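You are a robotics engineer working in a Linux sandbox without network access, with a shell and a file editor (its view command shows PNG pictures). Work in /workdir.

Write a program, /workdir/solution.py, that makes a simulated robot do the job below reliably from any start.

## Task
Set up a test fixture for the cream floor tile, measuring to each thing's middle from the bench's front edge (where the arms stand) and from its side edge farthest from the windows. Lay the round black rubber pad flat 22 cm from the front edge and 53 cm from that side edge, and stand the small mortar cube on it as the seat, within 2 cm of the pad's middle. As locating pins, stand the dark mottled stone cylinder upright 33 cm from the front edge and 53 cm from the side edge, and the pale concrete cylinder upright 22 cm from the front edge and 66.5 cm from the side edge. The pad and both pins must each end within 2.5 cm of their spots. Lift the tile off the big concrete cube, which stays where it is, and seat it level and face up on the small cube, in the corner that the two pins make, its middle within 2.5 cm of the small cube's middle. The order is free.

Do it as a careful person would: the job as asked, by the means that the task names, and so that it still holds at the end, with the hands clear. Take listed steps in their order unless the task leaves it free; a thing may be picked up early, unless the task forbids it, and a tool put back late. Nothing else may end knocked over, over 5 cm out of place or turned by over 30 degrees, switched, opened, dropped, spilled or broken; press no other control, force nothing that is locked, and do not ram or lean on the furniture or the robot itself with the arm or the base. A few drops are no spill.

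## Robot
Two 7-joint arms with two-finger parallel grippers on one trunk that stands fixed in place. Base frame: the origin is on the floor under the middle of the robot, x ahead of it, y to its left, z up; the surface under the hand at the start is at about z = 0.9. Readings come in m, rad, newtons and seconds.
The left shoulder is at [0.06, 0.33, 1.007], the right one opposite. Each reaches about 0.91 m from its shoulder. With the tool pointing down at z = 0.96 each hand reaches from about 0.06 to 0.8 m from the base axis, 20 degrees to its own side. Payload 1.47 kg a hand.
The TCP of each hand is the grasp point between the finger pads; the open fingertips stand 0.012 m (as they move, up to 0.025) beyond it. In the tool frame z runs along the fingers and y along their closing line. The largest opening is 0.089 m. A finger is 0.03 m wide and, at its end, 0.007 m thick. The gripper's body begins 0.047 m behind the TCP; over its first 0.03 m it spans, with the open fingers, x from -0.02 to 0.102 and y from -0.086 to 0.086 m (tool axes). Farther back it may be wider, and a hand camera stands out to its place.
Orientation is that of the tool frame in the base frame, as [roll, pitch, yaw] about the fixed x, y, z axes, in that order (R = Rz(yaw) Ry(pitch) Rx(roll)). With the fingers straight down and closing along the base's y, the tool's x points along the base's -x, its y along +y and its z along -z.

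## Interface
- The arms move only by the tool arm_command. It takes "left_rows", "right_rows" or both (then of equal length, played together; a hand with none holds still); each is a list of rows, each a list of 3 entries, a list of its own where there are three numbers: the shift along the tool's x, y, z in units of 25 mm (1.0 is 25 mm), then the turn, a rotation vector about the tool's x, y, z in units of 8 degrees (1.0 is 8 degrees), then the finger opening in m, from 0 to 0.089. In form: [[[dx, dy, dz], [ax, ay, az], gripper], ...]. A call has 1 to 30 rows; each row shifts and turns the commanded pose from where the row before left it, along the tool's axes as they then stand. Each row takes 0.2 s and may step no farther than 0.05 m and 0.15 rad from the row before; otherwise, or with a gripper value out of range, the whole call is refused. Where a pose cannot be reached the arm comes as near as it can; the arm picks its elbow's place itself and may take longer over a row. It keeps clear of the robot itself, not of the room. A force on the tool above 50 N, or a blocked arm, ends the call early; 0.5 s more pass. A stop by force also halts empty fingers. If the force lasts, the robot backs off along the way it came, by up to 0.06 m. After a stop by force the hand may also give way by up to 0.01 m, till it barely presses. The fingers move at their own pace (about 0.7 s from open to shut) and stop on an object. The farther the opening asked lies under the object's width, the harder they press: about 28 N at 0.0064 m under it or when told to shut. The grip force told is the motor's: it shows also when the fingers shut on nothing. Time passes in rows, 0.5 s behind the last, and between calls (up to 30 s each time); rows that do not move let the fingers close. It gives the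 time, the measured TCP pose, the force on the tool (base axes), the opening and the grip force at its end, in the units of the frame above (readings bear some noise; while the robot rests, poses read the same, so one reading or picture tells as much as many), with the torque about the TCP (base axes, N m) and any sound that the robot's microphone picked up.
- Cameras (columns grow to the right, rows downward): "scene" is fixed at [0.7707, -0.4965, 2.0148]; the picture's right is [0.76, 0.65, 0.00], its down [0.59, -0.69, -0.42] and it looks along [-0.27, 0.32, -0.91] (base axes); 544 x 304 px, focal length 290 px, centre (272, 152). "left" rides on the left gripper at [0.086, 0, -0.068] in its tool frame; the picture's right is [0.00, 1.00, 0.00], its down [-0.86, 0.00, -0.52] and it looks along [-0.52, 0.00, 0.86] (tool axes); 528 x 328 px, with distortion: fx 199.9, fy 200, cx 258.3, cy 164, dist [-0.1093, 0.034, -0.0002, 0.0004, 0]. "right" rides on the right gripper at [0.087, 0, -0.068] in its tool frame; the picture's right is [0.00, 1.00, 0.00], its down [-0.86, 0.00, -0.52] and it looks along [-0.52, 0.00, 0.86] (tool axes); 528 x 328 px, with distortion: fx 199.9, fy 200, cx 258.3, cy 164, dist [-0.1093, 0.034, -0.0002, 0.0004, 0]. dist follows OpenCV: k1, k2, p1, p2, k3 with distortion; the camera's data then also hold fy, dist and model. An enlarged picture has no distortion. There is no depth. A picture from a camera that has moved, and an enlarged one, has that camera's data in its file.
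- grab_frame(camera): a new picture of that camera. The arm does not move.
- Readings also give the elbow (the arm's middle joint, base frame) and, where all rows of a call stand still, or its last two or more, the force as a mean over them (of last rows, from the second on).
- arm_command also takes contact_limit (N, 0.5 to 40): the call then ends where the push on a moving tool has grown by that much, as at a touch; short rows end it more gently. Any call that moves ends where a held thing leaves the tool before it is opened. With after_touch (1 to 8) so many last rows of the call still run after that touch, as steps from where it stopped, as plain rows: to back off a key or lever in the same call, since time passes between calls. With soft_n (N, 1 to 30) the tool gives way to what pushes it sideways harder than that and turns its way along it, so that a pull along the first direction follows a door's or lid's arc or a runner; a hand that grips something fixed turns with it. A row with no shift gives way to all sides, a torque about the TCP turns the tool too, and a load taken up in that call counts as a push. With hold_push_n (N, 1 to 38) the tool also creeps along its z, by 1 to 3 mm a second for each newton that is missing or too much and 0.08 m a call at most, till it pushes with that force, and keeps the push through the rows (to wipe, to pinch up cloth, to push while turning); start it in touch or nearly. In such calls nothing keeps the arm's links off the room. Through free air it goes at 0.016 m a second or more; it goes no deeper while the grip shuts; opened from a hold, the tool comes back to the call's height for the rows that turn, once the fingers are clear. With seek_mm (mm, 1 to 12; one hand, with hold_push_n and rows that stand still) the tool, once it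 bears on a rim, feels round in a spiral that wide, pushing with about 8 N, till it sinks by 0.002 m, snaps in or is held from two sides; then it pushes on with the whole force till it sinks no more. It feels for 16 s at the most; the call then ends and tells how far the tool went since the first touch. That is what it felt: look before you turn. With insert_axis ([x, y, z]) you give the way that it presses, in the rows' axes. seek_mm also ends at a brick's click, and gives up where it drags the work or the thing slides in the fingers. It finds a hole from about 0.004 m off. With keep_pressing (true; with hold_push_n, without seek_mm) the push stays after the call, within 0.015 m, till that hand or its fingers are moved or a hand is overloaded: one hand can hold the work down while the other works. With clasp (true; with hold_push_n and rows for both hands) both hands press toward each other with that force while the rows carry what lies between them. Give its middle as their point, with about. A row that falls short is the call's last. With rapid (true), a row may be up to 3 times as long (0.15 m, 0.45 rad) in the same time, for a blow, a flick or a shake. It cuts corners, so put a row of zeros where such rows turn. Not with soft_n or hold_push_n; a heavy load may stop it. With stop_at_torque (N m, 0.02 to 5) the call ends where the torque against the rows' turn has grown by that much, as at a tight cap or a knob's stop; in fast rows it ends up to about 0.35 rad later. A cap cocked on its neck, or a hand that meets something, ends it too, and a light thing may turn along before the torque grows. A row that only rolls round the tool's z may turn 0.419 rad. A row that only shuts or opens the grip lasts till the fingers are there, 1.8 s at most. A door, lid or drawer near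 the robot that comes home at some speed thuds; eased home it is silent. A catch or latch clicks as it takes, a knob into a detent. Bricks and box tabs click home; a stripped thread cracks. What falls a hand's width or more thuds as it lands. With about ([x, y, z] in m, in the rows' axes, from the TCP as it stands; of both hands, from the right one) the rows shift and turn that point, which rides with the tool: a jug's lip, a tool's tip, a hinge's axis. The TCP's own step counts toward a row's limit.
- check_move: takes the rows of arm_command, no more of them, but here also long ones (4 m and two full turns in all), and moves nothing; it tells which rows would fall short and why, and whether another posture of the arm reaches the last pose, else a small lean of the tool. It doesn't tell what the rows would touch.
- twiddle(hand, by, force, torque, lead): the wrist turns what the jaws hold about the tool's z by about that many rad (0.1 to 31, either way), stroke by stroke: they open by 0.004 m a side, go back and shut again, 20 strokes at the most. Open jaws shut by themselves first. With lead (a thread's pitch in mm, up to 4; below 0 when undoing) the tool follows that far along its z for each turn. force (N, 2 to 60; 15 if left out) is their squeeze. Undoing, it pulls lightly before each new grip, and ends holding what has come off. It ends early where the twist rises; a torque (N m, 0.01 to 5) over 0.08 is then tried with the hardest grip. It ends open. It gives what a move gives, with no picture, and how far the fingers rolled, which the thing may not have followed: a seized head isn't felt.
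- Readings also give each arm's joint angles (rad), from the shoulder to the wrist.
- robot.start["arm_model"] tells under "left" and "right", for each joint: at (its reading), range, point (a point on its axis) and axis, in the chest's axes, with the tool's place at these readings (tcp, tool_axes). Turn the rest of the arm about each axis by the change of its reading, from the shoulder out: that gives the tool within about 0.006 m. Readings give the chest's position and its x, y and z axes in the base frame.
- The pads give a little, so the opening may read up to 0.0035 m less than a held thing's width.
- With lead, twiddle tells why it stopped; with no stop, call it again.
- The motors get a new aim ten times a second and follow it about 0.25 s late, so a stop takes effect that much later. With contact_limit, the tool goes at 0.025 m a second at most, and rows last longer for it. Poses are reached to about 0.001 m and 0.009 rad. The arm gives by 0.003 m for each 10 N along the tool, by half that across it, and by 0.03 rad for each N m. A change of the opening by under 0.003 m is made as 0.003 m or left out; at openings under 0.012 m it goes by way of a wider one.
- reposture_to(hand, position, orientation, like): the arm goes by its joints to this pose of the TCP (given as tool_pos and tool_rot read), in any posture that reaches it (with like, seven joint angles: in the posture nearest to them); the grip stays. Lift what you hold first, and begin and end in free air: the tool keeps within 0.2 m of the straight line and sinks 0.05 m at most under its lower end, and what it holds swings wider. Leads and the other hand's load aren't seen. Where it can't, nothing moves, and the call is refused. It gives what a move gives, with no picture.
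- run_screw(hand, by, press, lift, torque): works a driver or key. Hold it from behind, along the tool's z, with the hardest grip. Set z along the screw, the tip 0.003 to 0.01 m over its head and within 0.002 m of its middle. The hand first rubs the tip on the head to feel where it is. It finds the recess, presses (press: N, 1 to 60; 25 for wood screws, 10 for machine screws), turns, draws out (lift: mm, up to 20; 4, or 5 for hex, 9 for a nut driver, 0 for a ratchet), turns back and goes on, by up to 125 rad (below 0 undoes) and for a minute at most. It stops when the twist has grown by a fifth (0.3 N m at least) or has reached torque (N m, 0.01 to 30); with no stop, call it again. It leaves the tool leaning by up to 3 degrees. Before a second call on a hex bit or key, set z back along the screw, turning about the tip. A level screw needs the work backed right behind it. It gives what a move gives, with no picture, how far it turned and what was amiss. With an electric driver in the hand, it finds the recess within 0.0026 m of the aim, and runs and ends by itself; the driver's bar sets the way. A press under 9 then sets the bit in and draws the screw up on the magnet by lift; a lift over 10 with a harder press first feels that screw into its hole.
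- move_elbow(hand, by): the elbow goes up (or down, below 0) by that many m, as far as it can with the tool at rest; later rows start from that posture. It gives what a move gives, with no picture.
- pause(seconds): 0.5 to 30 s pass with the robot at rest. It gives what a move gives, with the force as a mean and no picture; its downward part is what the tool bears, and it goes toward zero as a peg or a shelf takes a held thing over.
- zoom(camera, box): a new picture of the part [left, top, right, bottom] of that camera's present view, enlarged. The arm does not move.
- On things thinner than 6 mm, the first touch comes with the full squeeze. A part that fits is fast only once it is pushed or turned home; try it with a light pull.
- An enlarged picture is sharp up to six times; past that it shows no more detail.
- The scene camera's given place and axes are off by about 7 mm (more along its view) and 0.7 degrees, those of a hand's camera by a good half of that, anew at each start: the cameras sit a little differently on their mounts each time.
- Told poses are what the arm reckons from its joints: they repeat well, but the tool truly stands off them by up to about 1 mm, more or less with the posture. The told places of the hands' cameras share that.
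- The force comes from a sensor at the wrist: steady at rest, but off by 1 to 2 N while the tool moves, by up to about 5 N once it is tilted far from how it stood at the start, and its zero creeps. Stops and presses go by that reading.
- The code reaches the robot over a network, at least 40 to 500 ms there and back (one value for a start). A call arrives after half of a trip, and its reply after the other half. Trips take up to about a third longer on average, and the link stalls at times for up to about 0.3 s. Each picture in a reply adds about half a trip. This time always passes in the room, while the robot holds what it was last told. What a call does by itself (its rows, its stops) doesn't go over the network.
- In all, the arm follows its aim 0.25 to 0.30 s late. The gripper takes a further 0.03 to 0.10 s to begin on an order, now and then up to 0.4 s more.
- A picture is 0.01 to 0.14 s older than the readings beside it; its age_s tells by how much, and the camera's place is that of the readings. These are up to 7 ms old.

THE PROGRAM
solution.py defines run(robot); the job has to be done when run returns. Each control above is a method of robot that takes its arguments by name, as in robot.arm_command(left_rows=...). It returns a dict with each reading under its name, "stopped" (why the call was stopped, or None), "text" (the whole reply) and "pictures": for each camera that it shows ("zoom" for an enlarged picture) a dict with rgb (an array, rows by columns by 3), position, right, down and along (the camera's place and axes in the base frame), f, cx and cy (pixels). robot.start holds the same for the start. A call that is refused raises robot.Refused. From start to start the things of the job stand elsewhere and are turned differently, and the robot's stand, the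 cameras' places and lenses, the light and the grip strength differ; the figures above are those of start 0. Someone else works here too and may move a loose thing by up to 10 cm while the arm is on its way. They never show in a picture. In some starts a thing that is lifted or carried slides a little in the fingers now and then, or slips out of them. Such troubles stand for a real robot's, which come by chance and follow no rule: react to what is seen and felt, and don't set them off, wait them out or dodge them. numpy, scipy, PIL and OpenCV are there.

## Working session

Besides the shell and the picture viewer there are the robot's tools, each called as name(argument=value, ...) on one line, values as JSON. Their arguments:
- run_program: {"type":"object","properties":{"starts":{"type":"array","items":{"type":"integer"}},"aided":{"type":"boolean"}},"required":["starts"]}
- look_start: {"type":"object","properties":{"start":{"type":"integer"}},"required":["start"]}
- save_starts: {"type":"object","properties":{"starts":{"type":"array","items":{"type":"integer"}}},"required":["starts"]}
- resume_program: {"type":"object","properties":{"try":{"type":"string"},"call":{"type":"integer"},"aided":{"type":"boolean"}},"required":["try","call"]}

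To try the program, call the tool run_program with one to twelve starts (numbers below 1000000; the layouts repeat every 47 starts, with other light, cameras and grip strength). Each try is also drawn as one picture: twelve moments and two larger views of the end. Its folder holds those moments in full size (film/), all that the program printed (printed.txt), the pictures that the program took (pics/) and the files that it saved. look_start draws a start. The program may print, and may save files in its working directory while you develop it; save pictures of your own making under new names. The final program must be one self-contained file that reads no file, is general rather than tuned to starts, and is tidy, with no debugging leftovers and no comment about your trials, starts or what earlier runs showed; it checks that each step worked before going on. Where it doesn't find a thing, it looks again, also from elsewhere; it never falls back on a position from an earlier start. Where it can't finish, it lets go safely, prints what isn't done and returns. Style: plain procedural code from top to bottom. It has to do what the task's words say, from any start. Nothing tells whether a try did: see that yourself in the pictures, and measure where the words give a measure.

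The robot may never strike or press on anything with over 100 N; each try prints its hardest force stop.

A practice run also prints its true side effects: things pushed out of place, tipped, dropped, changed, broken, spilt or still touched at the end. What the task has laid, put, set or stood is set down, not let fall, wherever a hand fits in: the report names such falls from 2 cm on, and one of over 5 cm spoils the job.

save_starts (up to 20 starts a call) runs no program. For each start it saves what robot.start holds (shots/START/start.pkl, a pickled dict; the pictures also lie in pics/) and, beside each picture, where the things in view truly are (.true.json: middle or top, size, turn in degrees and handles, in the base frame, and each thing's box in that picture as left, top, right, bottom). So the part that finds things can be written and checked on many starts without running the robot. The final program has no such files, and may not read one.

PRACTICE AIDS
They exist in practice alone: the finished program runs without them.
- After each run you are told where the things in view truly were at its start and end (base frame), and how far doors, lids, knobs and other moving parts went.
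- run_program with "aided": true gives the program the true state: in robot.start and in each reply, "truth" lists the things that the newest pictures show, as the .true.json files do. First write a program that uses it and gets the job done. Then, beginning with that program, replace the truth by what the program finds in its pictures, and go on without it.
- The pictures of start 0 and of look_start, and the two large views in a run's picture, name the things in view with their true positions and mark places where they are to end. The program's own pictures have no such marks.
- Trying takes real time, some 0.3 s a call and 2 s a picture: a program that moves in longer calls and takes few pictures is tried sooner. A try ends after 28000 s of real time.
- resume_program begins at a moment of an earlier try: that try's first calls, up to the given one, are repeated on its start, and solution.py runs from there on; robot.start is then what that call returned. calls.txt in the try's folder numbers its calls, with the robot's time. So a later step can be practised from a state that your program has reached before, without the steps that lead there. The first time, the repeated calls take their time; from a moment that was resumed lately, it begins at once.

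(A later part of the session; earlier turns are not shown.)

run_program(starts=[0,4,5,6,13,14,16,22,25,26,29,32], aided=true)

```text
start 0: the program ran to its end; ended at 193 s after 109 calls; force stops 0; side effects: none; picture: runs/009_start0/film.png
truly, at the start (base frame, m): capping pad middle [0.384, 0.15, 0.906], turned -90.0 degrees; far bench top top [1.135, -0.485, 0.9], turned -90.0 degrees; mortar cube middle [0.493, 0.082, 0.925], turned -27.0 degrees; rock core middle [0.571, -0.044, 0.95], turned 76.0 degrees; drilled concrete core middle [0.915, -0.272, 0.95], turned 176.0 degrees; floor tile middle [0.464, -0.49, 1.007], turned -90.0 degrees; far bench front first drawer middle [0.46, 0.065, 0.769], slid to 0.0 (shut 0.0, open 0.38); concrete cube middle [0.464, -0.49, 0.95], turned -90.0 degrees
truly, at the end (base frame, m): capping pad middle [0.487, -0.144, 0.906], turned -92.0 degrees; far bench top top [1.135, -0.485, 0.9], turned -90.0 degrees; mortar cube middle [0.488, -0.145, 0.938], turned -50.0 degrees; rock core middle [0.601, -0.151, 0.95], turned 65.0 degrees; drilled concrete core middle [0.49, -0.284, 0.95], turned -115.0 degrees; floor tile middle [0.487, -0.146, 0.97], turned -90.0 degrees; concrete cube middle [0.464, -0.49, 0.95], turned -90.0 degrees
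truly, parts that move: far bench front first drawer slides from 0 (shut) to 380 (open) mm: 0 at the start, 0 to 0 on the way, 0 at the end; far bench front second drawer slides from 0 (shut) to 380 (open) mm: 0 at the start, 0 to 0 on the way, 0 at the end

start 4: the program ran to its end; ended at 221 s after 106 calls; force stops 0; side effects: none; picture: runs/009_start4/film.png
truly, at the start (base frame, m): capping pad middle [0.395, 0.301, 0.906], turned 11.0 degrees; far bench top top [1.185, -0.335, 0.9], turned -90.0 degrees; mortar cube middle [0.606, 0.237, 0.925], turned 109.0 degrees; rock core middle [0.345, 0.03, 0.95], turned 18.0 degrees; drilled concrete core middle [0.896, -0.308, 0.95], turned -145.0 degrees; floor tile middle [0.518, -0.34, 1.007], turned -90.0 degrees; concrete cube middle [0.518, -0.34, 0.95], turned -90.0 degrees; far bench front first drawer middle [0.51, 0.215, 0.769], slid to 0.0 (shut 0.0, open 0.38)
truly, at the end (base frame, m): capping pad middle [0.535, 0.003, 0.906], turned 12.0 degrees; far bench top top [1.185, -0.335, 0.9], turned -90.0 degrees; mortar cube middle [0.535, 0.004, 0.938], turned 50.0 degrees; rock core middle [0.651, 0.0, 0.95], turned 37.0 degrees; drilled concrete core middle [0.539, -0.134, 0.95], turned -54.0 degrees; floor tile middle [0.534, 0.004, 0.97], turned -90.0 degrees
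truly, parts that move: far bench front first drawer slides from 0 (shut) to 380 (open) mm: 0 at the start, 0 to 0 on the way, 0 at the end; far bench front second drawer slides from 0 (shut) to 380 (open) mm: 0 at the start, 0 to 0 on the way, 0 at the end

start 5: the program ran to its end; ended at 203 s after 126 calls; force stops 1, the hardest at 50 N; side effects: none; picture: runs/009_start5/film.png
truly, at the start (base frame, m): capping pad middle [0.485, 0.293, 0.906], turned 57.0 degrees; far bench top top [1.285, -0.335, 0.9], turned -90.0 degrees; mortar cube middle [0.632, 0.267, 0.925], turned -144.0 degrees; rock core middle [0.558, 0.13, 0.95], turned 170.0 degrees; drilled concrete core middle [0.761, -0.271, 0.95], turned -28.0 degrees; floor tile middle [0.6, -0.321, 1.007], turned -90.0 degrees; concrete cube middle [0.6, -0.321, 0.95], turned -90.0 degrees
truly, at the end (base frame, m): capping pad middle [0.636, 0.002, 0.906], turned 45.0 degrees; far bench top top [1.285, -0.335, 0.9], turned -90.0 degrees; mortar cube middle [0.635, 0.002, 0.938], turned -120.0 degrees; rock core middle [0.749, 0.0, 0.95], turned 165.0 degrees; drilled concrete core middle [0.641, -0.135, 0.95], turned 52.0 degrees; floor tile middle [0.636, 0.002, 0.97], turned -90.0 degrees
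truly, parts that move: far bench front first drawer slides from 0 (shut) to 380 (open) mm: 0 at the start, 0 to 0 on the way, 0 at the end; far bench front second drawer slides from 0 (shut) to 380 (open) mm: 0 at the start, 0 to 0 on the way, 0 at the end

start 6: the program ran to its end; ended at 232 s after 134 calls; force stops 1, the hardest at 50 N; side effects: none; picture: runs/009_start6/film.png
truly, at the start (base frame, m): capping pad middle [0.57, 0.303, 0.906], turned 170.0 degrees; mortar cube middle [0.765, 0.247, 0.925], turned -3.0 degrees; rock core middle [0.541, 0.133, 0.95], turned -11.0 degrees; drilled concrete core middle [0.85, -0.329, 0.95], turned -10.0 degrees; floor tile middle [0.671, -0.34, 1.007], turned -90.0 degrees; concrete cube middle [0.671, -0.34, 0.95], turned -90.0 degrees
truly, at the end (base frame, m): capping pad middle [0.688, -0.001, 0.906], turned 167.0 degrees; mortar cube middle [0.688, -0.002, 0.938], turned -30.0 degrees; rock core middle [0.801, 0.0, 0.95], turned -13.0 degrees; drilled concrete core middle [0.69, -0.136, 0.95], turned 81.0 degrees; floor tile middle [0.687, -0.002, 0.97], turned -90.0 degrees
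truly, parts that move: far bench front second drawer slides from 0 (shut) to 380 (open) mm: 0 at the start, 0 to 0 on the way, 0 at the end; far bench front first drawer slides from 0 (shut) to 380 (open) mm: 0 at the start, 0 to 0 on the way, 0 at the end

start 13: the program ran to its end; ended at 270 s after 134 calls; force stops 3, the hardest at 50 N; side effects: none; picture: runs/009_start13/film.png
truly, at the start (base frame, m): capping pad middle [0.487, 0.309, 0.906], turned -112.0 degrees; far bench top top [1.285, -0.335, 0.9], turned -90.0 degrees; mortar cube middle [0.647, 0.265, 0.925], turned -159.0 degrees; rock core middle [0.608, 0.148, 0.95], turned 128.0 degrees; drilled concrete core middle [0.936, -0.242, 0.95], turned 176.0 degrees; floor tile middle [0.61, -0.34, 1.007], turned -90.0 degrees; concrete cube middle [0.61, -0.34, 0.95], turned -90.0 degrees
truly, at the end (base frame, m): capping pad middle [0.639, 0.003, 0.906], turned -111.0 degrees; far bench top top [1.285, -0.335, 0.9], turned -90.0 degrees; mortar cube middle [0.64, 0.003, 0.938], turned 150.0 degrees; rock core middle [0.75, 0.002, 0.95], turned 128.0 degrees; drilled concrete core middle [0.641, -0.135, 0.95], turned -123.0 degrees; floor tile middle [0.638, 0.002, 0.97], turned -91.0 degrees
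truly, parts that move: far bench front first drawer slides from 0 (shut) to 380 (open) mm: 0 at the start, 0 to 0 on the way, 0 at the end; far bench front second drawer slides from 0 (shut) to 380 (open) mm: 0 at the start, 0 to 0 on the way, 0 at the end

start 14: the program ran to its end; ended at 231 s after 134 calls; force stops 2, the hardest at 50 N; side effects: none; picture: runs/009_start14/film.png
truly, at the start (base frame, m): capping pad middle [0.533, 0.292, 0.906], turned 29.0 degrees; mortar cube middle [0.662, 0.27, 0.925], turned -144.0 degrees; rock core middle [0.458, 0.004, 0.95], turned -178.0 degrees; drilled concrete core middle [0.688, -0.286, 0.95], turned -78.0 degrees; floor tile middle [0.571, -0.34, 1.007], turned -90.0 degrees; concrete cube middle [0.571, -0.34, 0.95], turned -90.0 degrees
truly, at the end (base frame, m): capping pad middle [0.638, 0.001, 0.906], turned 36.0 degrees; mortar cube middle [0.639, 0.001, 0.938], turned -120.0 degrees; rock core middle [0.751, 0.0, 0.95], turned -168.0 degrees; drilled concrete core middle [0.639, -0.135, 0.95], turned 2.0 degrees; floor tile middle [0.64, -0.002, 0.97], turned -90.0 degrees
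truly, parts that move: far bench front first drawer slides from 0 (shut) to 380 (open) mm: 0 at the start, 0 to 0 on the way, 0 at the end; far bench front second drawer slides from 0 (shut) to 380 (open) mm: 0 at the start, 0 to 0 on the way, 0 at the end

start 16: the program ran to its end; ended at 141 s after 86 calls; force stops 0; side effects: tile is still touched; picture: runs/009_start16/film.png
truly, at the start (base frame, m): capping pad middle [0.481, 0.141, 0.906], turned 82.0 degrees; mortar cube middle [0.606, 0.08, 0.925], turned 103.0 degrees; rock core middle [0.421, -0.156, 0.95], turned 50.0 degrees; drilled concrete core middle [0.779, -0.028, 0.95], turned 10.0 degrees; floor tile middle [0.519, -0.49, 1.007], turned -90.0 degrees; concrete cube middle [0.519, -0.49, 0.95], turned -90.0 degrees; far bench front first drawer middle [0.56, 0.065, 0.769], slid to 0.0 (shut 0.0, open 0.38)
truly, at the end (base frame, m): capping pad middle [0.611, -0.226, 0.906], turned 97.0 degrees; far bench top top [1.235, -0.485, 0.9], turned -90.0 degrees; mortar cube middle [0.609, -0.226, 0.938], turned 100.0 degrees; rock core middle [0.7, -0.15, 0.95], turned 50.0 degrees; drilled concrete core middle [0.779, -0.028, 0.95], turned 10.0 degrees; floor tile middle [0.519, -0.49, 1.007], turned -90.0 degrees; concrete cube middle [0.519, -0.49, 0.95], turned -90.0 degrees; far bench front second drawer middle [0.56, -0.485, 0.769], slid to 0.0 (shut 0.0, open 0.38)
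truly, parts that move: far bench front first drawer slides from 0 (shut) to 380 (open) mm: 0 at the start, 0 to 0 on the way, 0 at the end; far bench front second drawer slides from 0 (shut) to 380 (open) mm: 0 at the start, 0 to 0 on the way, 0 at the end
TROUBLE no free way for the tile

start 22: the program ran to its end; ended at 257 s after 165 calls; force stops 4, the hardest at 50 N; side effects: stock core is still touched; picture: runs/009_start22/film.png
truly, at the start (base frame, m): capping pad middle [0.392, 0.149, 0.906], turned -6.0 degrees; mortar cube middle [0.494, 0.115, 0.925], turned -9.0 degrees; rock core middle [0.341, -0.142, 0.95], turned 36.0 degrees; drilled concrete core middle [0.901, -0.201, 0.95], turned 136.0 degrees; floor tile middle [0.44, -0.49, 1.007], turned -90.0 degrees; concrete cube middle [0.44, -0.49, 0.95], turned -90.0 degrees; far bench front second drawer middle [0.46, -0.485, 0.769], slid to 0.0 (shut 0.0, open 0.38)
truly, at the end (base frame, m): capping pad middle [0.54, -0.146, 0.906], turned -11.0 degrees; mortar cube middle [0.541, -0.146, 0.938], turned -50.0 degrees; rock core middle [0.65, -0.15, 0.95], turned 15.0 degrees; drilled concrete core middle [0.547, -0.267, 0.95], turned 180.0 degrees; floor tile middle [0.539, -0.139, 0.97], turned -93.0 degrees; concrete cube middle [0.44, -0.49, 0.95], turned -90.0 degrees
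truly, parts that move: far bench front second drawer slides from 0 (shut) to 380 (open) mm: 0 at the start, 0 to 0 on the way, 0 at the end; far bench front first drawer slides from 0 (shut) to 380 (open) mm: 0 at the start, 0 to 0 on the way, 0 at the end
TROUBLE no free way for the concrete pin

start 25: the program ran to its end; ended at 228 s after 151 calls; force stops 2, the hardest at 50 N; side effects: none; picture: runs/009_start25/film.png
truly, at the start (base frame, m): capping pad middle [0.568, 0.285, 0.906], turned -109.0 degrees; far bench top top [1.335, -0.335, 0.9], turned -90.0 degrees; mortar cube middle [0.698, 0.25, 0.925], turned -90.0 degrees; rock core middle [0.548, -0.035, 0.95], turned -163.0 degrees; drilled concrete core middle [0.879, -0.34, 0.95], turned 79.0 degrees; floor tile middle [0.618, -0.34, 1.007], turned -90.0 degrees; concrete cube middle [0.618, -0.34, 0.95], turned -90.0 degrees
truly, at the end (base frame, m): capping pad middle [0.688, 0.0, 0.906], turned -112.0 degrees; mortar cube middle [0.689, -0.001, 0.938], turned -120.0 degrees; rock core middle [0.8, 0.0, 0.95], turned -173.0 degrees; drilled concrete core middle [0.69, -0.135, 0.95], turned 169.0 degrees; floor tile middle [0.689, -0.002, 0.97], turned -90.0 degrees
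truly, parts that move: far bench front second drawer slides from 0 (shut) to 380 (open) mm: 0 at the start, 0 to 0 on the way, 0 at the end; far bench front first drawer slides from 0 (shut) to 380 (open) mm: 0 at the start, 0 to 0 on the way, 0 at the end

start 26: the program ran to its end; ended at 264 s after 148 calls; force stops 0; side effects: none; picture: runs/009_start26/film.png
truly, at the start (base frame, m): capping pad middle [0.411, 0.487, 0.906], turned -76.0 degrees; far bench top top [1.185, -0.135, 0.9], turned -90.0 degrees; mortar cube middle [0.528, 0.45, 0.925], turned 138.0 degrees; rock core middle [0.382, 0.167, 0.95], turned -130.0 degrees; drilled concrete core middle [0.886, 0.202, 0.95], turned -38.0 degrees; floor tile middle [0.469, -0.14, 1.007], turned -90.0 degrees; concrete cube middle [0.469, -0.14, 0.95], turned -90.0 degrees; far bench front first drawer middle [0.51, 0.415, 0.769], slid to 0.0 (shut 0.0, open 0.38)
truly, at the end (base frame, m): capping pad middle [0.54, 0.195, 0.906], turned -88.0 degrees; rock core middle [0.649, 0.2, 0.95], turned -110.0 degrees; drilled concrete core middle [0.54, 0.064, 0.95], turned -118.0 degrees; floor tile middle [0.541, 0.195, 0.97], turned -90.0 degrees; black plastic tray middle [0.51, -0.7, 0.95], turned -90.0 degrees
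truly, parts that move: far bench front first drawer slides from 0 (shut) to 380 (open) mm: 0 at the start, 0 to 0 on the way, 0 at the end; far bench front second drawer slides from 0 (shut) to 380 (open) mm: 0 at the start, 0 to 0 on the way, 0 at the end

start 29: the program ran to its end; ended at 176 s after 107 calls; force stops 0; side effects: stock core is still touched; picture: runs/009_start29/film.png
truly, at the start (base frame, m): capping pad middle [0.538, 0.356, 0.906], turned 9.0 degrees; far bench top top [1.335, -0.285, 0.9], turned -90.0 degrees; mortar cube middle [0.698, 0.316, 0.925], turned -108.0 degrees; rock core middle [0.689, 0.172, 0.95], turned -1.0 degrees; drilled concrete core middle [0.915, 0.154, 0.95], turned 151.0 degrees; floor tile middle [0.627, -0.29, 1.007], turned -90.0 degrees; concrete cube middle [0.627, -0.29, 0.95], turned -90.0 degrees
truly, at the end (base frame, m): rock core middle [0.799, 0.051, 0.95], turned -1.0 degrees; drilled concrete core middle [0.915, 0.154, 0.95], turned 151.0 degrees; floor tile middle [0.692, 0.05, 0.97], turned -90.0 degrees; far bench front first drawer middle [0.66, 0.265, 0.769], slid to 0.0 (shut 0.0, open 0.38)
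truly, parts that move: far bench front second drawer slides from 0 (shut) to 380 (open) mm: 0 at the start, 0 to 0 on the way, 0 at the end; far bench front first drawer slides from 0 (shut) to 380 (open) mm: 0 at the start, 0 to 0 on the way, 0 at the end
TROUBLE no free way for the concrete pin

start 32: the program ran to its end; ended at 237 s after 140 calls; force stops 0; side effects: none; picture: runs/009_start32/film.png
truly, at the start (base frame, m): capping pad middle [0.455, 0.332, 0.906], turned 171.0 degrees; far bench top top [1.235, -0.285, 0.9], turned -90.0 degrees; mortar cube middle [0.65, 0.304, 0.925], turned -92.0 degrees; rock core middle [0.481, 0.089, 0.95], turned 131.0 degrees; drilled concrete core middle [0.945, -0.153, 0.95], turned 8.0 degrees; floor tile middle [0.55, -0.29, 1.007], turned -90.0 degrees; concrete cube middle [0.55, -0.29, 0.95], turned -90.0 degrees
truly, at the end (base frame, m): capping pad middle [0.585, 0.053, 0.906], turned 170.0 degrees; far bench top top [1.235, -0.285, 0.9], turned -90.0 degrees; mortar cube middle [0.586, 0.054, 0.938], turned -130.0 degrees; rock core middle [0.7, 0.052, 0.95], turned 159.0 degrees; drilled concrete core middle [0.591, -0.085, 0.95], turned 56.0 degrees; floor tile middle [0.586, 0.055, 0.97], turned -90.0 degrees
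truly, parts that move: far bench front first drawer slides from 0 (shut) to 380 (open) mm: 0 at the start, 0 to 0 on the way, 0 at the end; far bench front second drawer slides from 0 (shut) to 380 (open) mm: 0 at the start, 0 to 0 on the way, 0 at the end
```

```bash
cd /workdir; for D in $(ls -d runs/009*); do echo "#### $D"; grep -E "^==|MOVED|^weight|^carried|reach|sound|heard" $D/log.txt | sed -E 's/== (.*) error/\1/; s/([0-9]\.[0-9]{4})[0-9]+/\1/g' | cut -c1-110 | tr '\n' ';'; echo; done | cut -c1-1300
```

```text
#### runs/009_start0
stone pin 0.1099;weight stone pin 5.9 0.054 27.9;carried stone pin 5.94 0.054 28.1 None;stone pin 0.0014;pad 0.3182;pad 0.0067;cube 0.2264;weight cube 3.1 0.05 28.0;carried cube 2.96 0.05 27.9 None;cube 0.0015;tile 0.3478;weight tile 8.8 0.014 27.9;carried tile 8.84 0.014 27.6 None;tile 0.0014;concrete pin 0.4252;weight concrete pin 5.4 0.0537 27.3;carried concrete pin 5.3599 0.0537 27.8 None;concrete pin 0.0010;
#### runs/009_start13
stone pin 0.2051;weight stone pin 6.1 0.0541 21.3;carried stone pin 5.74 0.0541 20.7 None;stone pin 0.0020;pad 0.3448;pad 0.1659;pad 0.0095;pad 0.0032;cube 0.2624;weight cube 3.0 0.05 21.1;carried cube 3.15 0.05 21.4 None;cube 0.0012;tile 0.3463;weight tile 8.8 0.0139 20.4;carried tile 8.88 0.0139 20.9 None;tile 0.0022;concrete pin 0.3147;weight concrete pin 5.6 0.0541 21.1;carried concrete pin 4.51 0.0541 20.6 None;concrete pin 0.0010;
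#### runs/009_start14
stone pin 0.2920;weight stone pin 6.1 0.0541 27.8;carried stone pin 5.83 0.0541 28.1 None;stone pin 0.0010;pad 0.3110;pad 0.0516;pad 0.0234;pad 0.0023;cube 0.2704;weight cube 3.0 0.0499 28.1;carried cube 3.01 0.0499 27.2 None;cube 0.0012;tile 0.3497;weight tile 8.8 0.014 27.9;carried tile 8.63 0.014 28.1 None;tile 0.0032;concrete pin 0.1584;weight concrete pin 5.6 0.0541 27.8;carried concrete pin 5.2 0.0541 27.5 None;concrete pin 0.0010;
#### runs/009_start16
stone pin 0.2791;weight stone pin 6.1 0.0541 21.8;carried stone pin 6.16 0.0541 22.1 None;stone pin 0.0000;pad 0.3107;pad 0.0051;cube 0.2303;weight cube 3.0 0.05 22.1;   MOVED pad [ 0.585 -0.149  0.906] [0.609, -0.226, 0.906] 0;carried cube 2.99 0.05 21.5 None;cube 0.0835;weight cube 3.1 0.05 21.8;carried cube 2.76 0.05 21.6 None;cube 0.0021;tile 0.2814;
#### runs/009_start22
stone pin 0.3091;weight stone pin 6.1 0.0536 27.6;carried stone pin -0.1 0.052 27.3 None;stone pin 0.0215;weight stone pin 6.0 0.0536 27.8;carried stone pin 5.6499 0.0536 28.1 None;stone pin 0.0000;pad 0.3336;pad 0.4030;pad 0.1069;pad 0.0667;cube 0.2653;weight cube 3.0 0.05 27.9;carried cube 3.1 0.05 27.7 None;cube 0.0012;tile 0.3604;weight tile 8.8 0.014 27.7;carried tile 8.64 0.014 27.8 None;tile 0.0010;concrete pin 0.3706;weight concrete pin 5.1 0.0536 27.7;   MOVED tile [ 0.54  -0.146  0.97 ] [0.539, -0.139, 0.97] 0;carried concrete pin -0.6799 0.0512 27.5 None;concrete pin 0.0193;
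#### runs/009_start25
stone pin 0.2544;weight stone pin 6.1 0.0541 25.7;carried stone pin 6.41 0.0541 25.3 None;stone pin 0.0000;pad 0.3100;pad 0.2334;pad 0.0928;pad 0.0191;cube 0.2505;weight cube 3.0 0.0499 25.6;carried cube 2.88 0.0499 26.3 None;cube 0.0015;tile 0.3483;weight tile 8.7 0.014 26.1;carried tile 8.49 0.014 25.8 None;tile 0.0010;concrete pin 0.2788;weight concrete pin 5.2 0.0536 25.9;carried concrete pin 2.75 0.0536 25.3 None;concrete pin 0.0000;
#### runs/009_start26
stone pin 0.2700;weight stone pin 5.9 0.0536 28.2;carried stone pin 5.87 0.0536 28.1 None;stone pin 0.0010;pad 0.3147;pad 0.0108;pad 0.0950;pad 0.0114;cube 0.2556;weight cube 3.0 0.0499 28.1;carried cube 3.25 0.0499 27.9 None;cube 0.0006;tile 0.3444;weight tile 9.2 0.0139 27.7;carried tile 8.75 0.0139 28.1 None;tile 0.0010;concrete pin 0.3721;weight concrete pin 5.5 0.0539 27.1;carried concrete pin 5.2799 0.0539 27.7 None;concrete pin 0.0010;
#### runs/009_start29
stone pin 0.1649;weight stone pin 6.2 0.054 28.1;carried stone pin 5.77 0.054 28.0 None;stone pin 0.0014;pad 0.3417;pad 0.0120;pad 0.0011;cube 0.2664;weight cube 3.0 0.0501 27.7;carried cube 2.83 0.0501 28.1 None;cube 0.0012;tile 0.3481;weight tile 8.9 0.0141 28.3;carried tile 8.6299 0.0141 28.3 None;tile 0.0000;concrete pin 0.3282;
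#### runs/009_start32
stone pin 0.2224;weight stone pin 6.2 0.0536 28.1;carried stone pin -4.25 0.0525 27.5 None;stone pin 0.0228;   MOVED stone pin [0.679 0.059 0.95 ] [0.669, 0.007, 0.95] 0;   MOVED stone pin [0.669 0.007 0.95 ] [0.662, -0.028, 0.95] 0;weight stone pin 6.4 0.0541 27.9;carried stone pin 6.16 0.0541 27.8 None;stone pin 0.0020;pad 0.3126;pad 0.0058;cube 0.2596;weight cube 3.1 0.0499 27.7;carried cube 3.11 0.0499 27.9 None;cube 0.0015;tile 0.3479;weight tile 9.2 0.0141 27.7;carried tile 9.1399 0.0141 28.1 None;tile 0.0010;concrete pin 0.3615;weight concrete pin -5.6 0.0536 28.3;concrete pin 0.3605;weight concrete pin 5.2 0.0536 27.2;carried concrete pin 4.97 0.0536 28.1 None;concrete pin 0.0010;
#### runs/009_start4
stone pin 0.3065;weight stone pin 6.0 0.0536 27.9;carried stone pin 5.75 0.0536 27.8 None;stone pin 0.0010;pad 0.3341;pad 0.0058;cube 0.2448;weight cube 2.8 0.0499 27.7;carried cube 2.7399 0.0499 28.2 None;cube 0.0012;tile 0.3464;weight tile 8.8 0.0139 27.5;carried tile 8.7 0.0139 28.1 None;tile 0.0010;concrete pin 0.3958;weight concrete pin 5.3 0.0536 27.8;carried concrete pin 4.91 0.0536 27.8 None;concrete pin 0.0014;
#### runs/009_start5
stone pin 0.2319;   MOVED stone pin [0.558 0.13  0.95 ] [0.575, 0.072, 0.95] 0;   MOVED stone pin [0.575 0.072 0.95 ] [0.577, 0.064, 0.95] 0;weight stone pin 6.1 0.054 27.8;carried stone pin 6.1499 0.054 27.6 None;stone pin 0.0010;pad 0.3315;pad 0.0205;pad 0.0045;cube 0.2653;weight cube 3.0 0.0501 28.0;carried cube 2.87 0.0501 28.3 None;cube 0.0012;tile 0.3270;weight tile 8.8 0.0141 28.0;carried tile 8.4799 0.0141 28.1 None;tile 0.0010;concrete pin 0.1820;weight concrete pin 5.3 0.0537 27.8;carried concrete pin 5.29 0.0537 28.1 None;concrete pin 0.0010;
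#### runs/009_start6
stone pin 0.2912;weight stone pin 6.0 0.0537 24.0;carried stone pin 5.78 0.0537 24.2 None;stone pin 0.0010;pad 0.3259;pad 0.0407;pad 0.0150;pad 0.0023;cube 0.2600;weight cube 3.0 0.05 23.9;carried cube 3.04 0.05 23.9 None;cube 0.0012;tile 0.3404;weight tile 8.7 0.0139 23.6;carried tile 8.8500 0.0139 23.3 None;tile 0.0010;concrete pin 0.2515;weight concrete pin 5.4 0.0537 23.7;carried concrete pin 5.06 0.0537 24.2 None;concrete pin 0.0010;
```

```bash
cd /workdir; f(){ cut -c1-175 | sed -E 's/ +/ /g; s/err \[[^]]*\] [0-9.]+ //'; }; echo 22a; grep -A7 -m1 "^weight stone" runs/009_start22/log.txt | f; echo 22b; grep -A9 -m1 "^weight concrete" runs/009_start22/log.txt | f; echo 32a; grep -A8 -m1 "^weight stone" runs/009_start32/log.txt | f; echo 32b; grep -B5 -A3 -m1 "^weight concrete" runs/009_start32/log.txt | f; echo 25; grep -A8 -m1 "^weight concrete" runs/009_start25/log.txt | f; echo 13pad; grep -A9 -m1 "^plan pad" runs/009_start13/log.txt | f;  echo 26pad; grep -A16 "^== pad error 0.0108" runs/009_start26/log.txt | grep -E "true|plan" | f
```

```text
22a
weight stone pin 6.1 0.0536 27.6
 true stone pin ([0.339, -0.144, 0.969], 37.0, 1)
 t37.4 right [ 0.6493 -0.1505 0.9963] F [-2.5, 0.0, 0.0] o 0.052 27.3 
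carried stone pin -0.1 0.052 27.3 None
 true stone pin ([0.63, -0.158, 0.95], 15.0, 1)
 t38.5 right [ 0.6502 -0.1505 0.9966] F [-1.4, 0.1, 0.2] o 0.052 27.3 stopped in row 1 (right hand): the force on the tool changed by as much as was a
 true stone pin ([0.63, -0.158, 0.95], 15.0, 1)
 t40.2 right [ 0.6502 -0.1504 0.9966] F [-0.3, 0.2, -0.1] o 0.0724 0.2 
22b
weight concrete pin 5.1 0.0536 27.7
 true concrete pin ([0.901, -0.201, 0.967], 136.0, 1)
 t240.3 right [ 0.5371 -0.2928 1.0082] F [1.6, -1.7, 1.4] o 0.0512 27.5 
 MOVED tile [ 0.54 -0.146 0.97 ] [0.539, -0.139, 0.97] 0
carried concrete pin -0.6799999999999999 0.0512 27.5 None
 true concrete pin ([0.547, -0.267, 0.95], 180.0, 0)
 t241.4 right [ 0.5367 -0.2927 1.0083] F [1.3, -0.9, 0.1] o 0.0512 27.3 stopped in row 1 (right hand): the force on the tool changed by as much as was
 true concrete pin ([0.547, -0.267, 0.95], 180.0, 0)
 t242.9 right [ 0.5361 -0.2918 1.0085] F [-0.4, 1.0, -0.7] o 0.0716 0.1 
 t244.9 right [ 0.5031 -0.3842 1.0777] F [-0.3, 0.9, -0.6] o 0.0716 0.2 
32a
weight stone pin 6.2 0.0536 28.1
 true stone pin ([0.482, 0.09, 0.967], 131.0, 1)
 t41.2 left [0.6996 0.0498 0.9969] F [-2.8, 1.1, 4.3] o 0.0525 27.5 
carried stone pin -4.25 0.0525 27.5 None
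 true stone pin ([0.68, 0.058, 0.95], 149.0, 1)
 t42.4 left [0.7 0.0502 0.9971] F [-0.6, 0.4, 0.1] o 0.0525 28.0 stopped in row 1 (left hand): the force on the tool changed by as much as was asked
 true stone pin ([0.68, 0.058, 0.951], 149.0, 1)
 t44.0 left [0.6997 0.049 0.9969] F [0.0, 0.1, 0.2] o 0.0715 0.0 
 t46.1 left [0.6707 0.0593 1.1121] F [0.1, 0.0, 0.0] o 0.0715 0.0 
32b
plan concrete pin right [ 0.9371 -0.1544 0.99 ] [ 0.586 -0.0919 0.99 ] lean 60.0 [10. 60.]
 t187.2 right [ 0.8858 -0.1632 1.0202] F [2.3, -0.7, 0.5] o 0.0888 0.0 
 t190.6 right [ 0.9371 -0.1546 0.99 ] F [2.4, -0.8, 0.4] o 0.0888 0.0 
 t193.5 right [ 0.9371 -0.1545 0.9902] F [2.2, -0.6, 0.8] o 0.0541 27.6 
 t196.3 right [ 0.9371 -0.1548 1.0113] F [2.2, -0.9, 6.0] o 0.0536 28.2 
weight concrete pin -5.6 0.0536 28.3
 true concrete pin ([0.944, -0.153, 0.95], 6.0, 0)
 t201.0 right [ 0.9374 -0.155 1.0175] F [2.1, -0.7, 0.7] o 0.0888 0.0 
 t203.1 right [ 0.8344 -0.1721 1.0683] F [2.2, -0.8, 0.6] o 0.0888 0.0 
25
weight concrete pin 5.2 0.0536 25.9
 true concrete pin ([0.88, -0.34, 0.968], 79.0, 1)
 t214.9 right [ 0.6896 -0.1353 0.9948] F [0.5, -1.6, -4.2] o 0.0536 25.3 
carried concrete pin 2.75 0.0536 25.3 None
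 true concrete pin ([0.689, -0.136, 0.968], 169.0, 1)
 t215.7 right [ 0.6895 -0.1351 0.9929] F [-0.2, -0.9, -3.9] o 0.0536 25.4 
 t218.6 right [ 0.6899 -0.135 0.9768] F [0.4, -0.6, -2.0] o 0.0536 25.6 stopped in row 11 (right hand): the force on the tool changed by as much as w
 true concrete pin ([0.69, -0.135, 0.95], 169.0, 0)
 t220.8 right [ 0.6898 -0.135 0.9758] F [-0.2, -0.9, 0.7] o 0.0725 0.1 
13pad
plan pad left [0.4893 0.307 0.9396] [ 0.6423 -0.002 0.94 ] lean 10.0 [-40. -40.]
 t67.0 left [0.4818 0.3139 0.9978] F [-0.2, -0.1, 0.4] o 0.0 15.7 
 t68.7 left [0.489 0.3064 0.9518] F [-0.1, 0.0, 0.8] o 0.0 16.2 
 t71.7 left [0.4901 0.3068 0.9388] F [-0.5, 0.1, 1.2] o 0.0 16.0 stopped in row 10 (left hand): the force on the tool changed by as much as was asked; 
 t75.0 left [0.4982 0.2978 0.9388] F [-0.8, -0.8, 1.8] o 0.0 14.5 stopped in row 3 (left hand): the force on the tool passed its limit at 50 N (the 
 true pad ([0.49, 0.306, 0.906], -112.0, 0)
 t78.4 left [0.5809 0.1368 0.9389] F [-1.4, 0.5, 2.4] o 0.0 16.0 stopped in row 12 (left hand): the force on the tool passed its limit at 50 N (the 
 true pad ([0.567, 0.149, 0.906], -111.0, 0)
 t80.1 left [0.5807 0.1373 0.959 ] F [-0.1, 0.1, 0.5] o 0.0 16.2 
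 t81.7 left [0.5656 0.1492 1.0561] F [0.1, 0.1, -0.3] o 0.0 16.0 
26pad
 true pad ([0.534, 0.209, 0.906], -84.0, 0)
 true pad ([0.534, 0.209, 0.906], -84.0, 0)
plan pad left [0.534 0.209 0.9374] [0.54 0.2 0.9378] lean 0.0 [-50. -50.]
 true pad ([0.588, 0.282, 0.906], -88.0, 0)
 true pad ([0.588, 0.282, 0.906], -88.0, 0)
```

```bash
cd /workdir && ls && ls runs | tail -40 && wc -l src/*.py && cat src/a_head.py
```

```text
dev
pics
runs
shots
solution.py
src
start0
002_start1
004_start0
005_start32
006_start1
007_start1
007_start28
007_start3
008_start0
009_start0
009_start13
009_start14
009_start16
009_start22
009_start25
009_start26
009_start29
009_start32
009_start4
009_start5
009_start6
  263 src/a_head.py
   59 src/b_aided.py
  277 src/c_act.py
  599 total
"""Sets up the tile's test fixture: rubber pad, mortar cube, two locating pins and the tile on its seat.

A pose is a pair (position, rotation matrix) in the base frame. Lengths are in m, angles in rad.
"""
import cv2
import numpy as np
from scipy.optimize import least_squares
from scipy.spatial.transform import Rotation

BENCH_Z = 0.9
UP = np.array([0.0, 0.0, 1.0])
HANDS = ("left", "right")
SIDE = {"left": 1.0, "right": -1.0}
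OPEN = 0.089

# Half sizes along each thing's own axes. The block is the big concrete cube.
HALF = {
    "pad": np.array([0.052, 0.052, 0.0064]),
    "cube": np.array([0.025, 0.025, 0.025]),
    "stone pin": np.array([0.027, 0.027, 0.05]),
    "concrete pin": np.array([0.027, 0.027, 0.05]),
    "tile": np.array([0.1, 0.075, 0.007]),
    "block": np.array([0.05, 0.05, 0.05]),
}
PINS = ("stone pin", "concrete pin")
ROUND = ("pad",) + PINS

# Distances from the bench's front edge and from its left edge; the windows are on the right.
SPOTS = {"pad": (0.22, 0.53), "stone pin": (0.33, 0.53), "concrete pin": (0.22, 0.665)}

now = {}      # the robot's latest readings
bench = {}    # "corner": the front left corner, "heading": the direction away from the front edge
things = {}   # name -> pose, as last seen


class Trouble(Exception):
    """A step did not work."""


# ---------------------------------------------------------------- geometry

def turn(yaw):
    return Rotation.from_euler("z", yaw).as_matrix()


def downward(yaw, lean=0.0):
    """Tool axes with the camera toward yaw and the fingers leaning from straight down toward yaw."""
    return Rotation.from_euler("xyz", [np.pi, -lean, yaw]).as_matrix()


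def yaw_of(vector):
    return np.arctan2(vector[1], vector[0])


def wrap(angle, period=2 * np.pi):
    return (angle + period / 2) % period - period / 2


def apart(a, b):
    """The level distance of two points."""
    return np.hypot(a[0] - b[0], a[1] - b[1])


def backed(pose, distance):
    """The pose drawn back along the fingers."""
    return pose[0] - distance * pose[1][:, 2], pose[1]


def raised(pose, height):
    return pose[0] + height * UP, pose[1]


def on_bench(from_front, from_side, height=0.0):
    return bench["corner"] + turn(bench["heading"]) @ [from_front, -from_side, height]


def bench_distances(points):
    """How far points lie from the front edge and from the side edge."""
    return ((points - bench["corner"]) @ turn(bench["heading"]))[..., :2] * [1, -1]


def in_between(poses, step, most_turn=0.12):
    """Poses in even steps along straight lines through the given ones, without the first."""
    path = []
    for (p, r), (q, s) in zip(poses, poses[1:]):
        twist = Rotation.from_matrix(r.T @ s).as_rotvec()
        count = int(max(np.linalg.norm(q - p) / step, np.linalg.norm(twist) / most_turn)) + 1
        parts = np.arange(1, count + 1)[:, None] / count
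        path += zip(p + parts * (q - p), r @ Rotation.from_rotvec(parts * twist).as_matrix())
    return path


def distance_to(name, pose, points):
    """The distance of points from a thing's surface, below 0 inside it."""
    local = np.abs((points - pose[0]) @ pose[1])
    if name in ROUND:
        beyond = np.stack([np.hypot(local[..., 0], local[..., 1]), local[..., 2]], -1) - HALF[name][1:]
    else:
        beyond = local - HALF[name]
    return np.linalg.norm(np.maximum(beyond, 0), axis=-1) + np.minimum(beyond.max(-1), 0)


def surface_points(name):
    """Points on a thing's surface, in its own axes."""
    half = HALF[name]
    levels = np.linspace(-1, 1, int(half[2] / 0.015) + 2)
    if name in ROUND:
        ring = [(np.cos(a), np.sin(a)) for a in np.linspace(0, 2 * np.pi, 16, endpoint=False)]
    else:
        ring = [(x, y) for x in np.linspace(-1, 1, int(half[0] / 0.012) + 1)
                for y in np.linspace(-1, 1, int(half[1] / 0.012) + 1)]
    return np.array([(x, y, z) for x, y in ring for z in levels]) * half


# ---------------------------------------------------------------- the arms' shape and reach

def shoulder(hand):
    return np.array(now["chest position"]) + now["arm_model"][hand]["point"][0]


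def fingertip(opening):
    """How far the fingertips stand beyond the TCP."""
    return np.sqrt(0.055 ** 2 - (opening / 2 - 0.009) ** 2) - 0.030


def hand_balls(opening):
    """Balls (x, y, z, radius in the tool frame) that fill the hand."""
    tip, inner = fingertip(opening), opening / 2
    balls = [(0.086, 0, -0.072, 0.02), (0.06, 0, -0.1, 0.012), (-0.045, 0, -0.085, 0.02), (-0.045, 0, -0.11, 0.02)]
    balls += [(0, 0, z, 0.041) for z in (-0.14, -0.175, -0.21, -0.247)]
    for side in (-1, 1):
        balls += [(x, side * (inner + 0.005), tip - back, 0.006) for x in (-0.01, 0.01) for back in (0.006, 0.02)]
        balls += [(0, side * (inner + 0.012), tip - 0.038, 0.015), (0, side * (inner + 0.026), tip - 0.061, 0.017),
                  (0, side * (inner / 2 + 0.03), tip / 2 - 0.076, 0.017),
                  (0, side * 0.018, -0.067, 0.02), (0, side * 0.018, -0.105, 0.035)]
    return np.array(balls)


def wrist_centres(hand, positions, rotations):
    """Where the wrist's joints meet: 0.247 m behind the TCP and 0.076 m off the tool's axis, toward the shoulder."""
    axes = rotations[:, :, 2]
    behind = positions - 0.247 * axes
    inward = shoulder(hand) - behind
    inward -= (inward * axes).sum(1, keepdims=True) * axes
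    return behind + 0.076 * inward / np.linalg.norm(inward, axis=1, keepdims=True)


def spare_reach(hand, poses):
    """For each pose, how far the arm is from being stretched or folded."""
    positions, rotations = map(np.array, zip(*poses))
    span = np.linalg.norm(wrist_centres(hand, positions, rotations) - shoulder(hand), axis=1)
    return np.minimum(0.648 - span, span - 0.25)


def clearances(hand, poses, opening, skip=(), load=None):
    """For each pose, the least gap that hand, forearm and load (points in the tool frame) leave to the things."""
    positions, rotations = map(np.array, zip(*poses))
    balls = hand_balls(opening)
    centres = positions[:, None] + np.einsum("nij,mj->nmi", rotations, balls[:, :3])
    gaps = (centres[..., 2] - balls[:, 3] - BENCH_Z).min(1) + 0.012

    wrists = wrist_centres(hand, positions, rotations)
    inward = shoulder(hand) - wrists
    span = np.linalg.norm(inward, axis=1, keepdims=True)
    inward /= span
    across = np.cross(inward, UP)
    across /= np.linalg.norm(across, axis=1, keepdims=True)
    bend = np.arccos(np.clip((span ** 2 + 0.351 ** 2 - 0.298 ** 2) / (2 * 0.351 * span), -1, 1))
    forearm = np.cos(bend) * inward + np.sin(bend) * np.cross(across, inward)
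    arm = [wrists + offset * across for offset in (-0.05, 0, 0.05)]
    arm += [wrists + length * forearm for length in (0.06, 0.12, 0.18, 0.24, 0.3, 0.35)]
    centres = np.concatenate([centres, np.stack(arm, 1)], 1)
    radii = np.r_[balls[:, 3], [0.043] * 3, [0.033] * 4, [0.052] * 2]

    if load is not None:
        centres = np.concatenate([centres, positions[:, None] + np.einsum("nij,mj->nmi", rotations, load)], 1)
        radii = np.r_[radii, np.zeros(len(load))]
    for name, pose in things.items():
        if name not in skip:
            gaps = np.minimum(gaps, (distance_to(name, pose, centres) - radii).min(1))
    return gaps


# ---------------------------------------------------------------- moving

def note(reply):
    now.update(reply)
    return reply


def tool(hand):
    return np.array(now[hand + "_tool_pos"]), Rotation.from_euler("xyz", now[hand + "_tool_rot"]).as_matrix()


def move(robot, hand, poses, opening, step=0.035, **options):
    """Moves the hand in straight lines through the poses. Gives the reason if it was stopped."""
    path = [tool(hand)] + in_between([tool(hand)] + list(poses), step)
    rows = [[(r.T @ (q - p) / 0.025).tolist(), (Rotation.from_matrix(r.T @ s).as_rotvec(degrees=True) / 8).tolist(), opening]
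            for (p, r), (q, s) in zip(path, path[1:])]
    for first in range(0, len(rows), 30):
        if note(robot.arm_command(**{hand + "_rows": rows[first:first + 30]}, **options))["stopped"]:
            break
    DBG(hand, path[-1])
    return now["stopped"]


def set_fingers(robot, hand, opening):
    note(robot.arm_command(**{hand + "_rows": [[[0, 0, 0], [0, 0, 0], opening]] * 3}))
    DBG(hand, None)


def resting_force(robot, hand, seconds=0.5):
    return np.array(note(robot.pause(seconds=seconds))[hand + "_mean force"])


def reposture(robot, hand, pose, like):
    note(robot.reposture_to(hand=hand, position=pose[0].tolist(), like=list(like),
                            orientation=Rotation.from_matrix(pose[1]).as_euler("xyz").tolist()))
    DBG(hand, pose)


def above_everything(pose):
    return np.r_[pose[0][:2], max(pose[0][2], BENCH_Z + 0.19)], pose[1]


def park_pose(hand):
    return np.array([0.28, SIDE[hand] * 0.6, BENCH_Z + 0.35]), downward(SIDE[hand] * 0.6)


def park(robot, hand):
    """Takes the empty hand up and out to its own side, with the arm in its plain posture."""
    if np.linalg.norm(tool(hand)[0] - park_pose(hand)[0]) < 0.02:
        return
    position, rotation = tool(hand)
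    if position[2] < BENCH_Z + 0.22:
        inward = 0.03 * np.sign(shoulder(hand) - position)
        rise(robot, hand, BENCH_Z + 0.24)
    reposture(robot, hand, park_pose(hand), [0.9 * -1, -0.4, 0, 1.2, 0, 1.7, 0])
    if now[hand + "_opening"] < OPEN - 0.005:
        set_fingers(robot, hand, OPEN)


def rise(robot, hand, height):
    position, rotation = tool(hand)
    goal = np.r_[position[:2], height]
    while spare_reach(hand, [(goal, rotation)])[0] < 0.005 and apart(goal, shoulder(hand)) > 0.55:
        goal[:2] += 0.02 * (shoulder(hand) - goal)[:2]
    move(robot, hand, [(goal, rotation)], now[hand + "_opening"] if now[hand + "_opening"] < 0.085 else OPEN)


def travel(robot, hand, pose, opening=OPEN):
    """Takes the empty hand over everything to the pose, with the other hand out of the way."""
    park(robot, HANDS[hand == "left"])
    if apart(tool(hand)[0], pose[0]) < 0.03:
        way = [pose]
    else:
        start, end = above_everything(tool(hand)), above_everything(pose)
        halfway = (start[0] + end[0]) / 2
        way = [start, end, pose]
        if abs(yaw_of(start[1][:, 0] + start[1][:, 2]) - yaw_of(end[1][:, 0] + end[1][:, 2])) > 2.5:
            way.insert(1, (halfway, downward(yaw_of(halfway - shoulder(hand)), 0.3)))
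    if move(robot, hand, way, opening):
        raise Trouble("the %s hand was stopped on its way" % hand)
```

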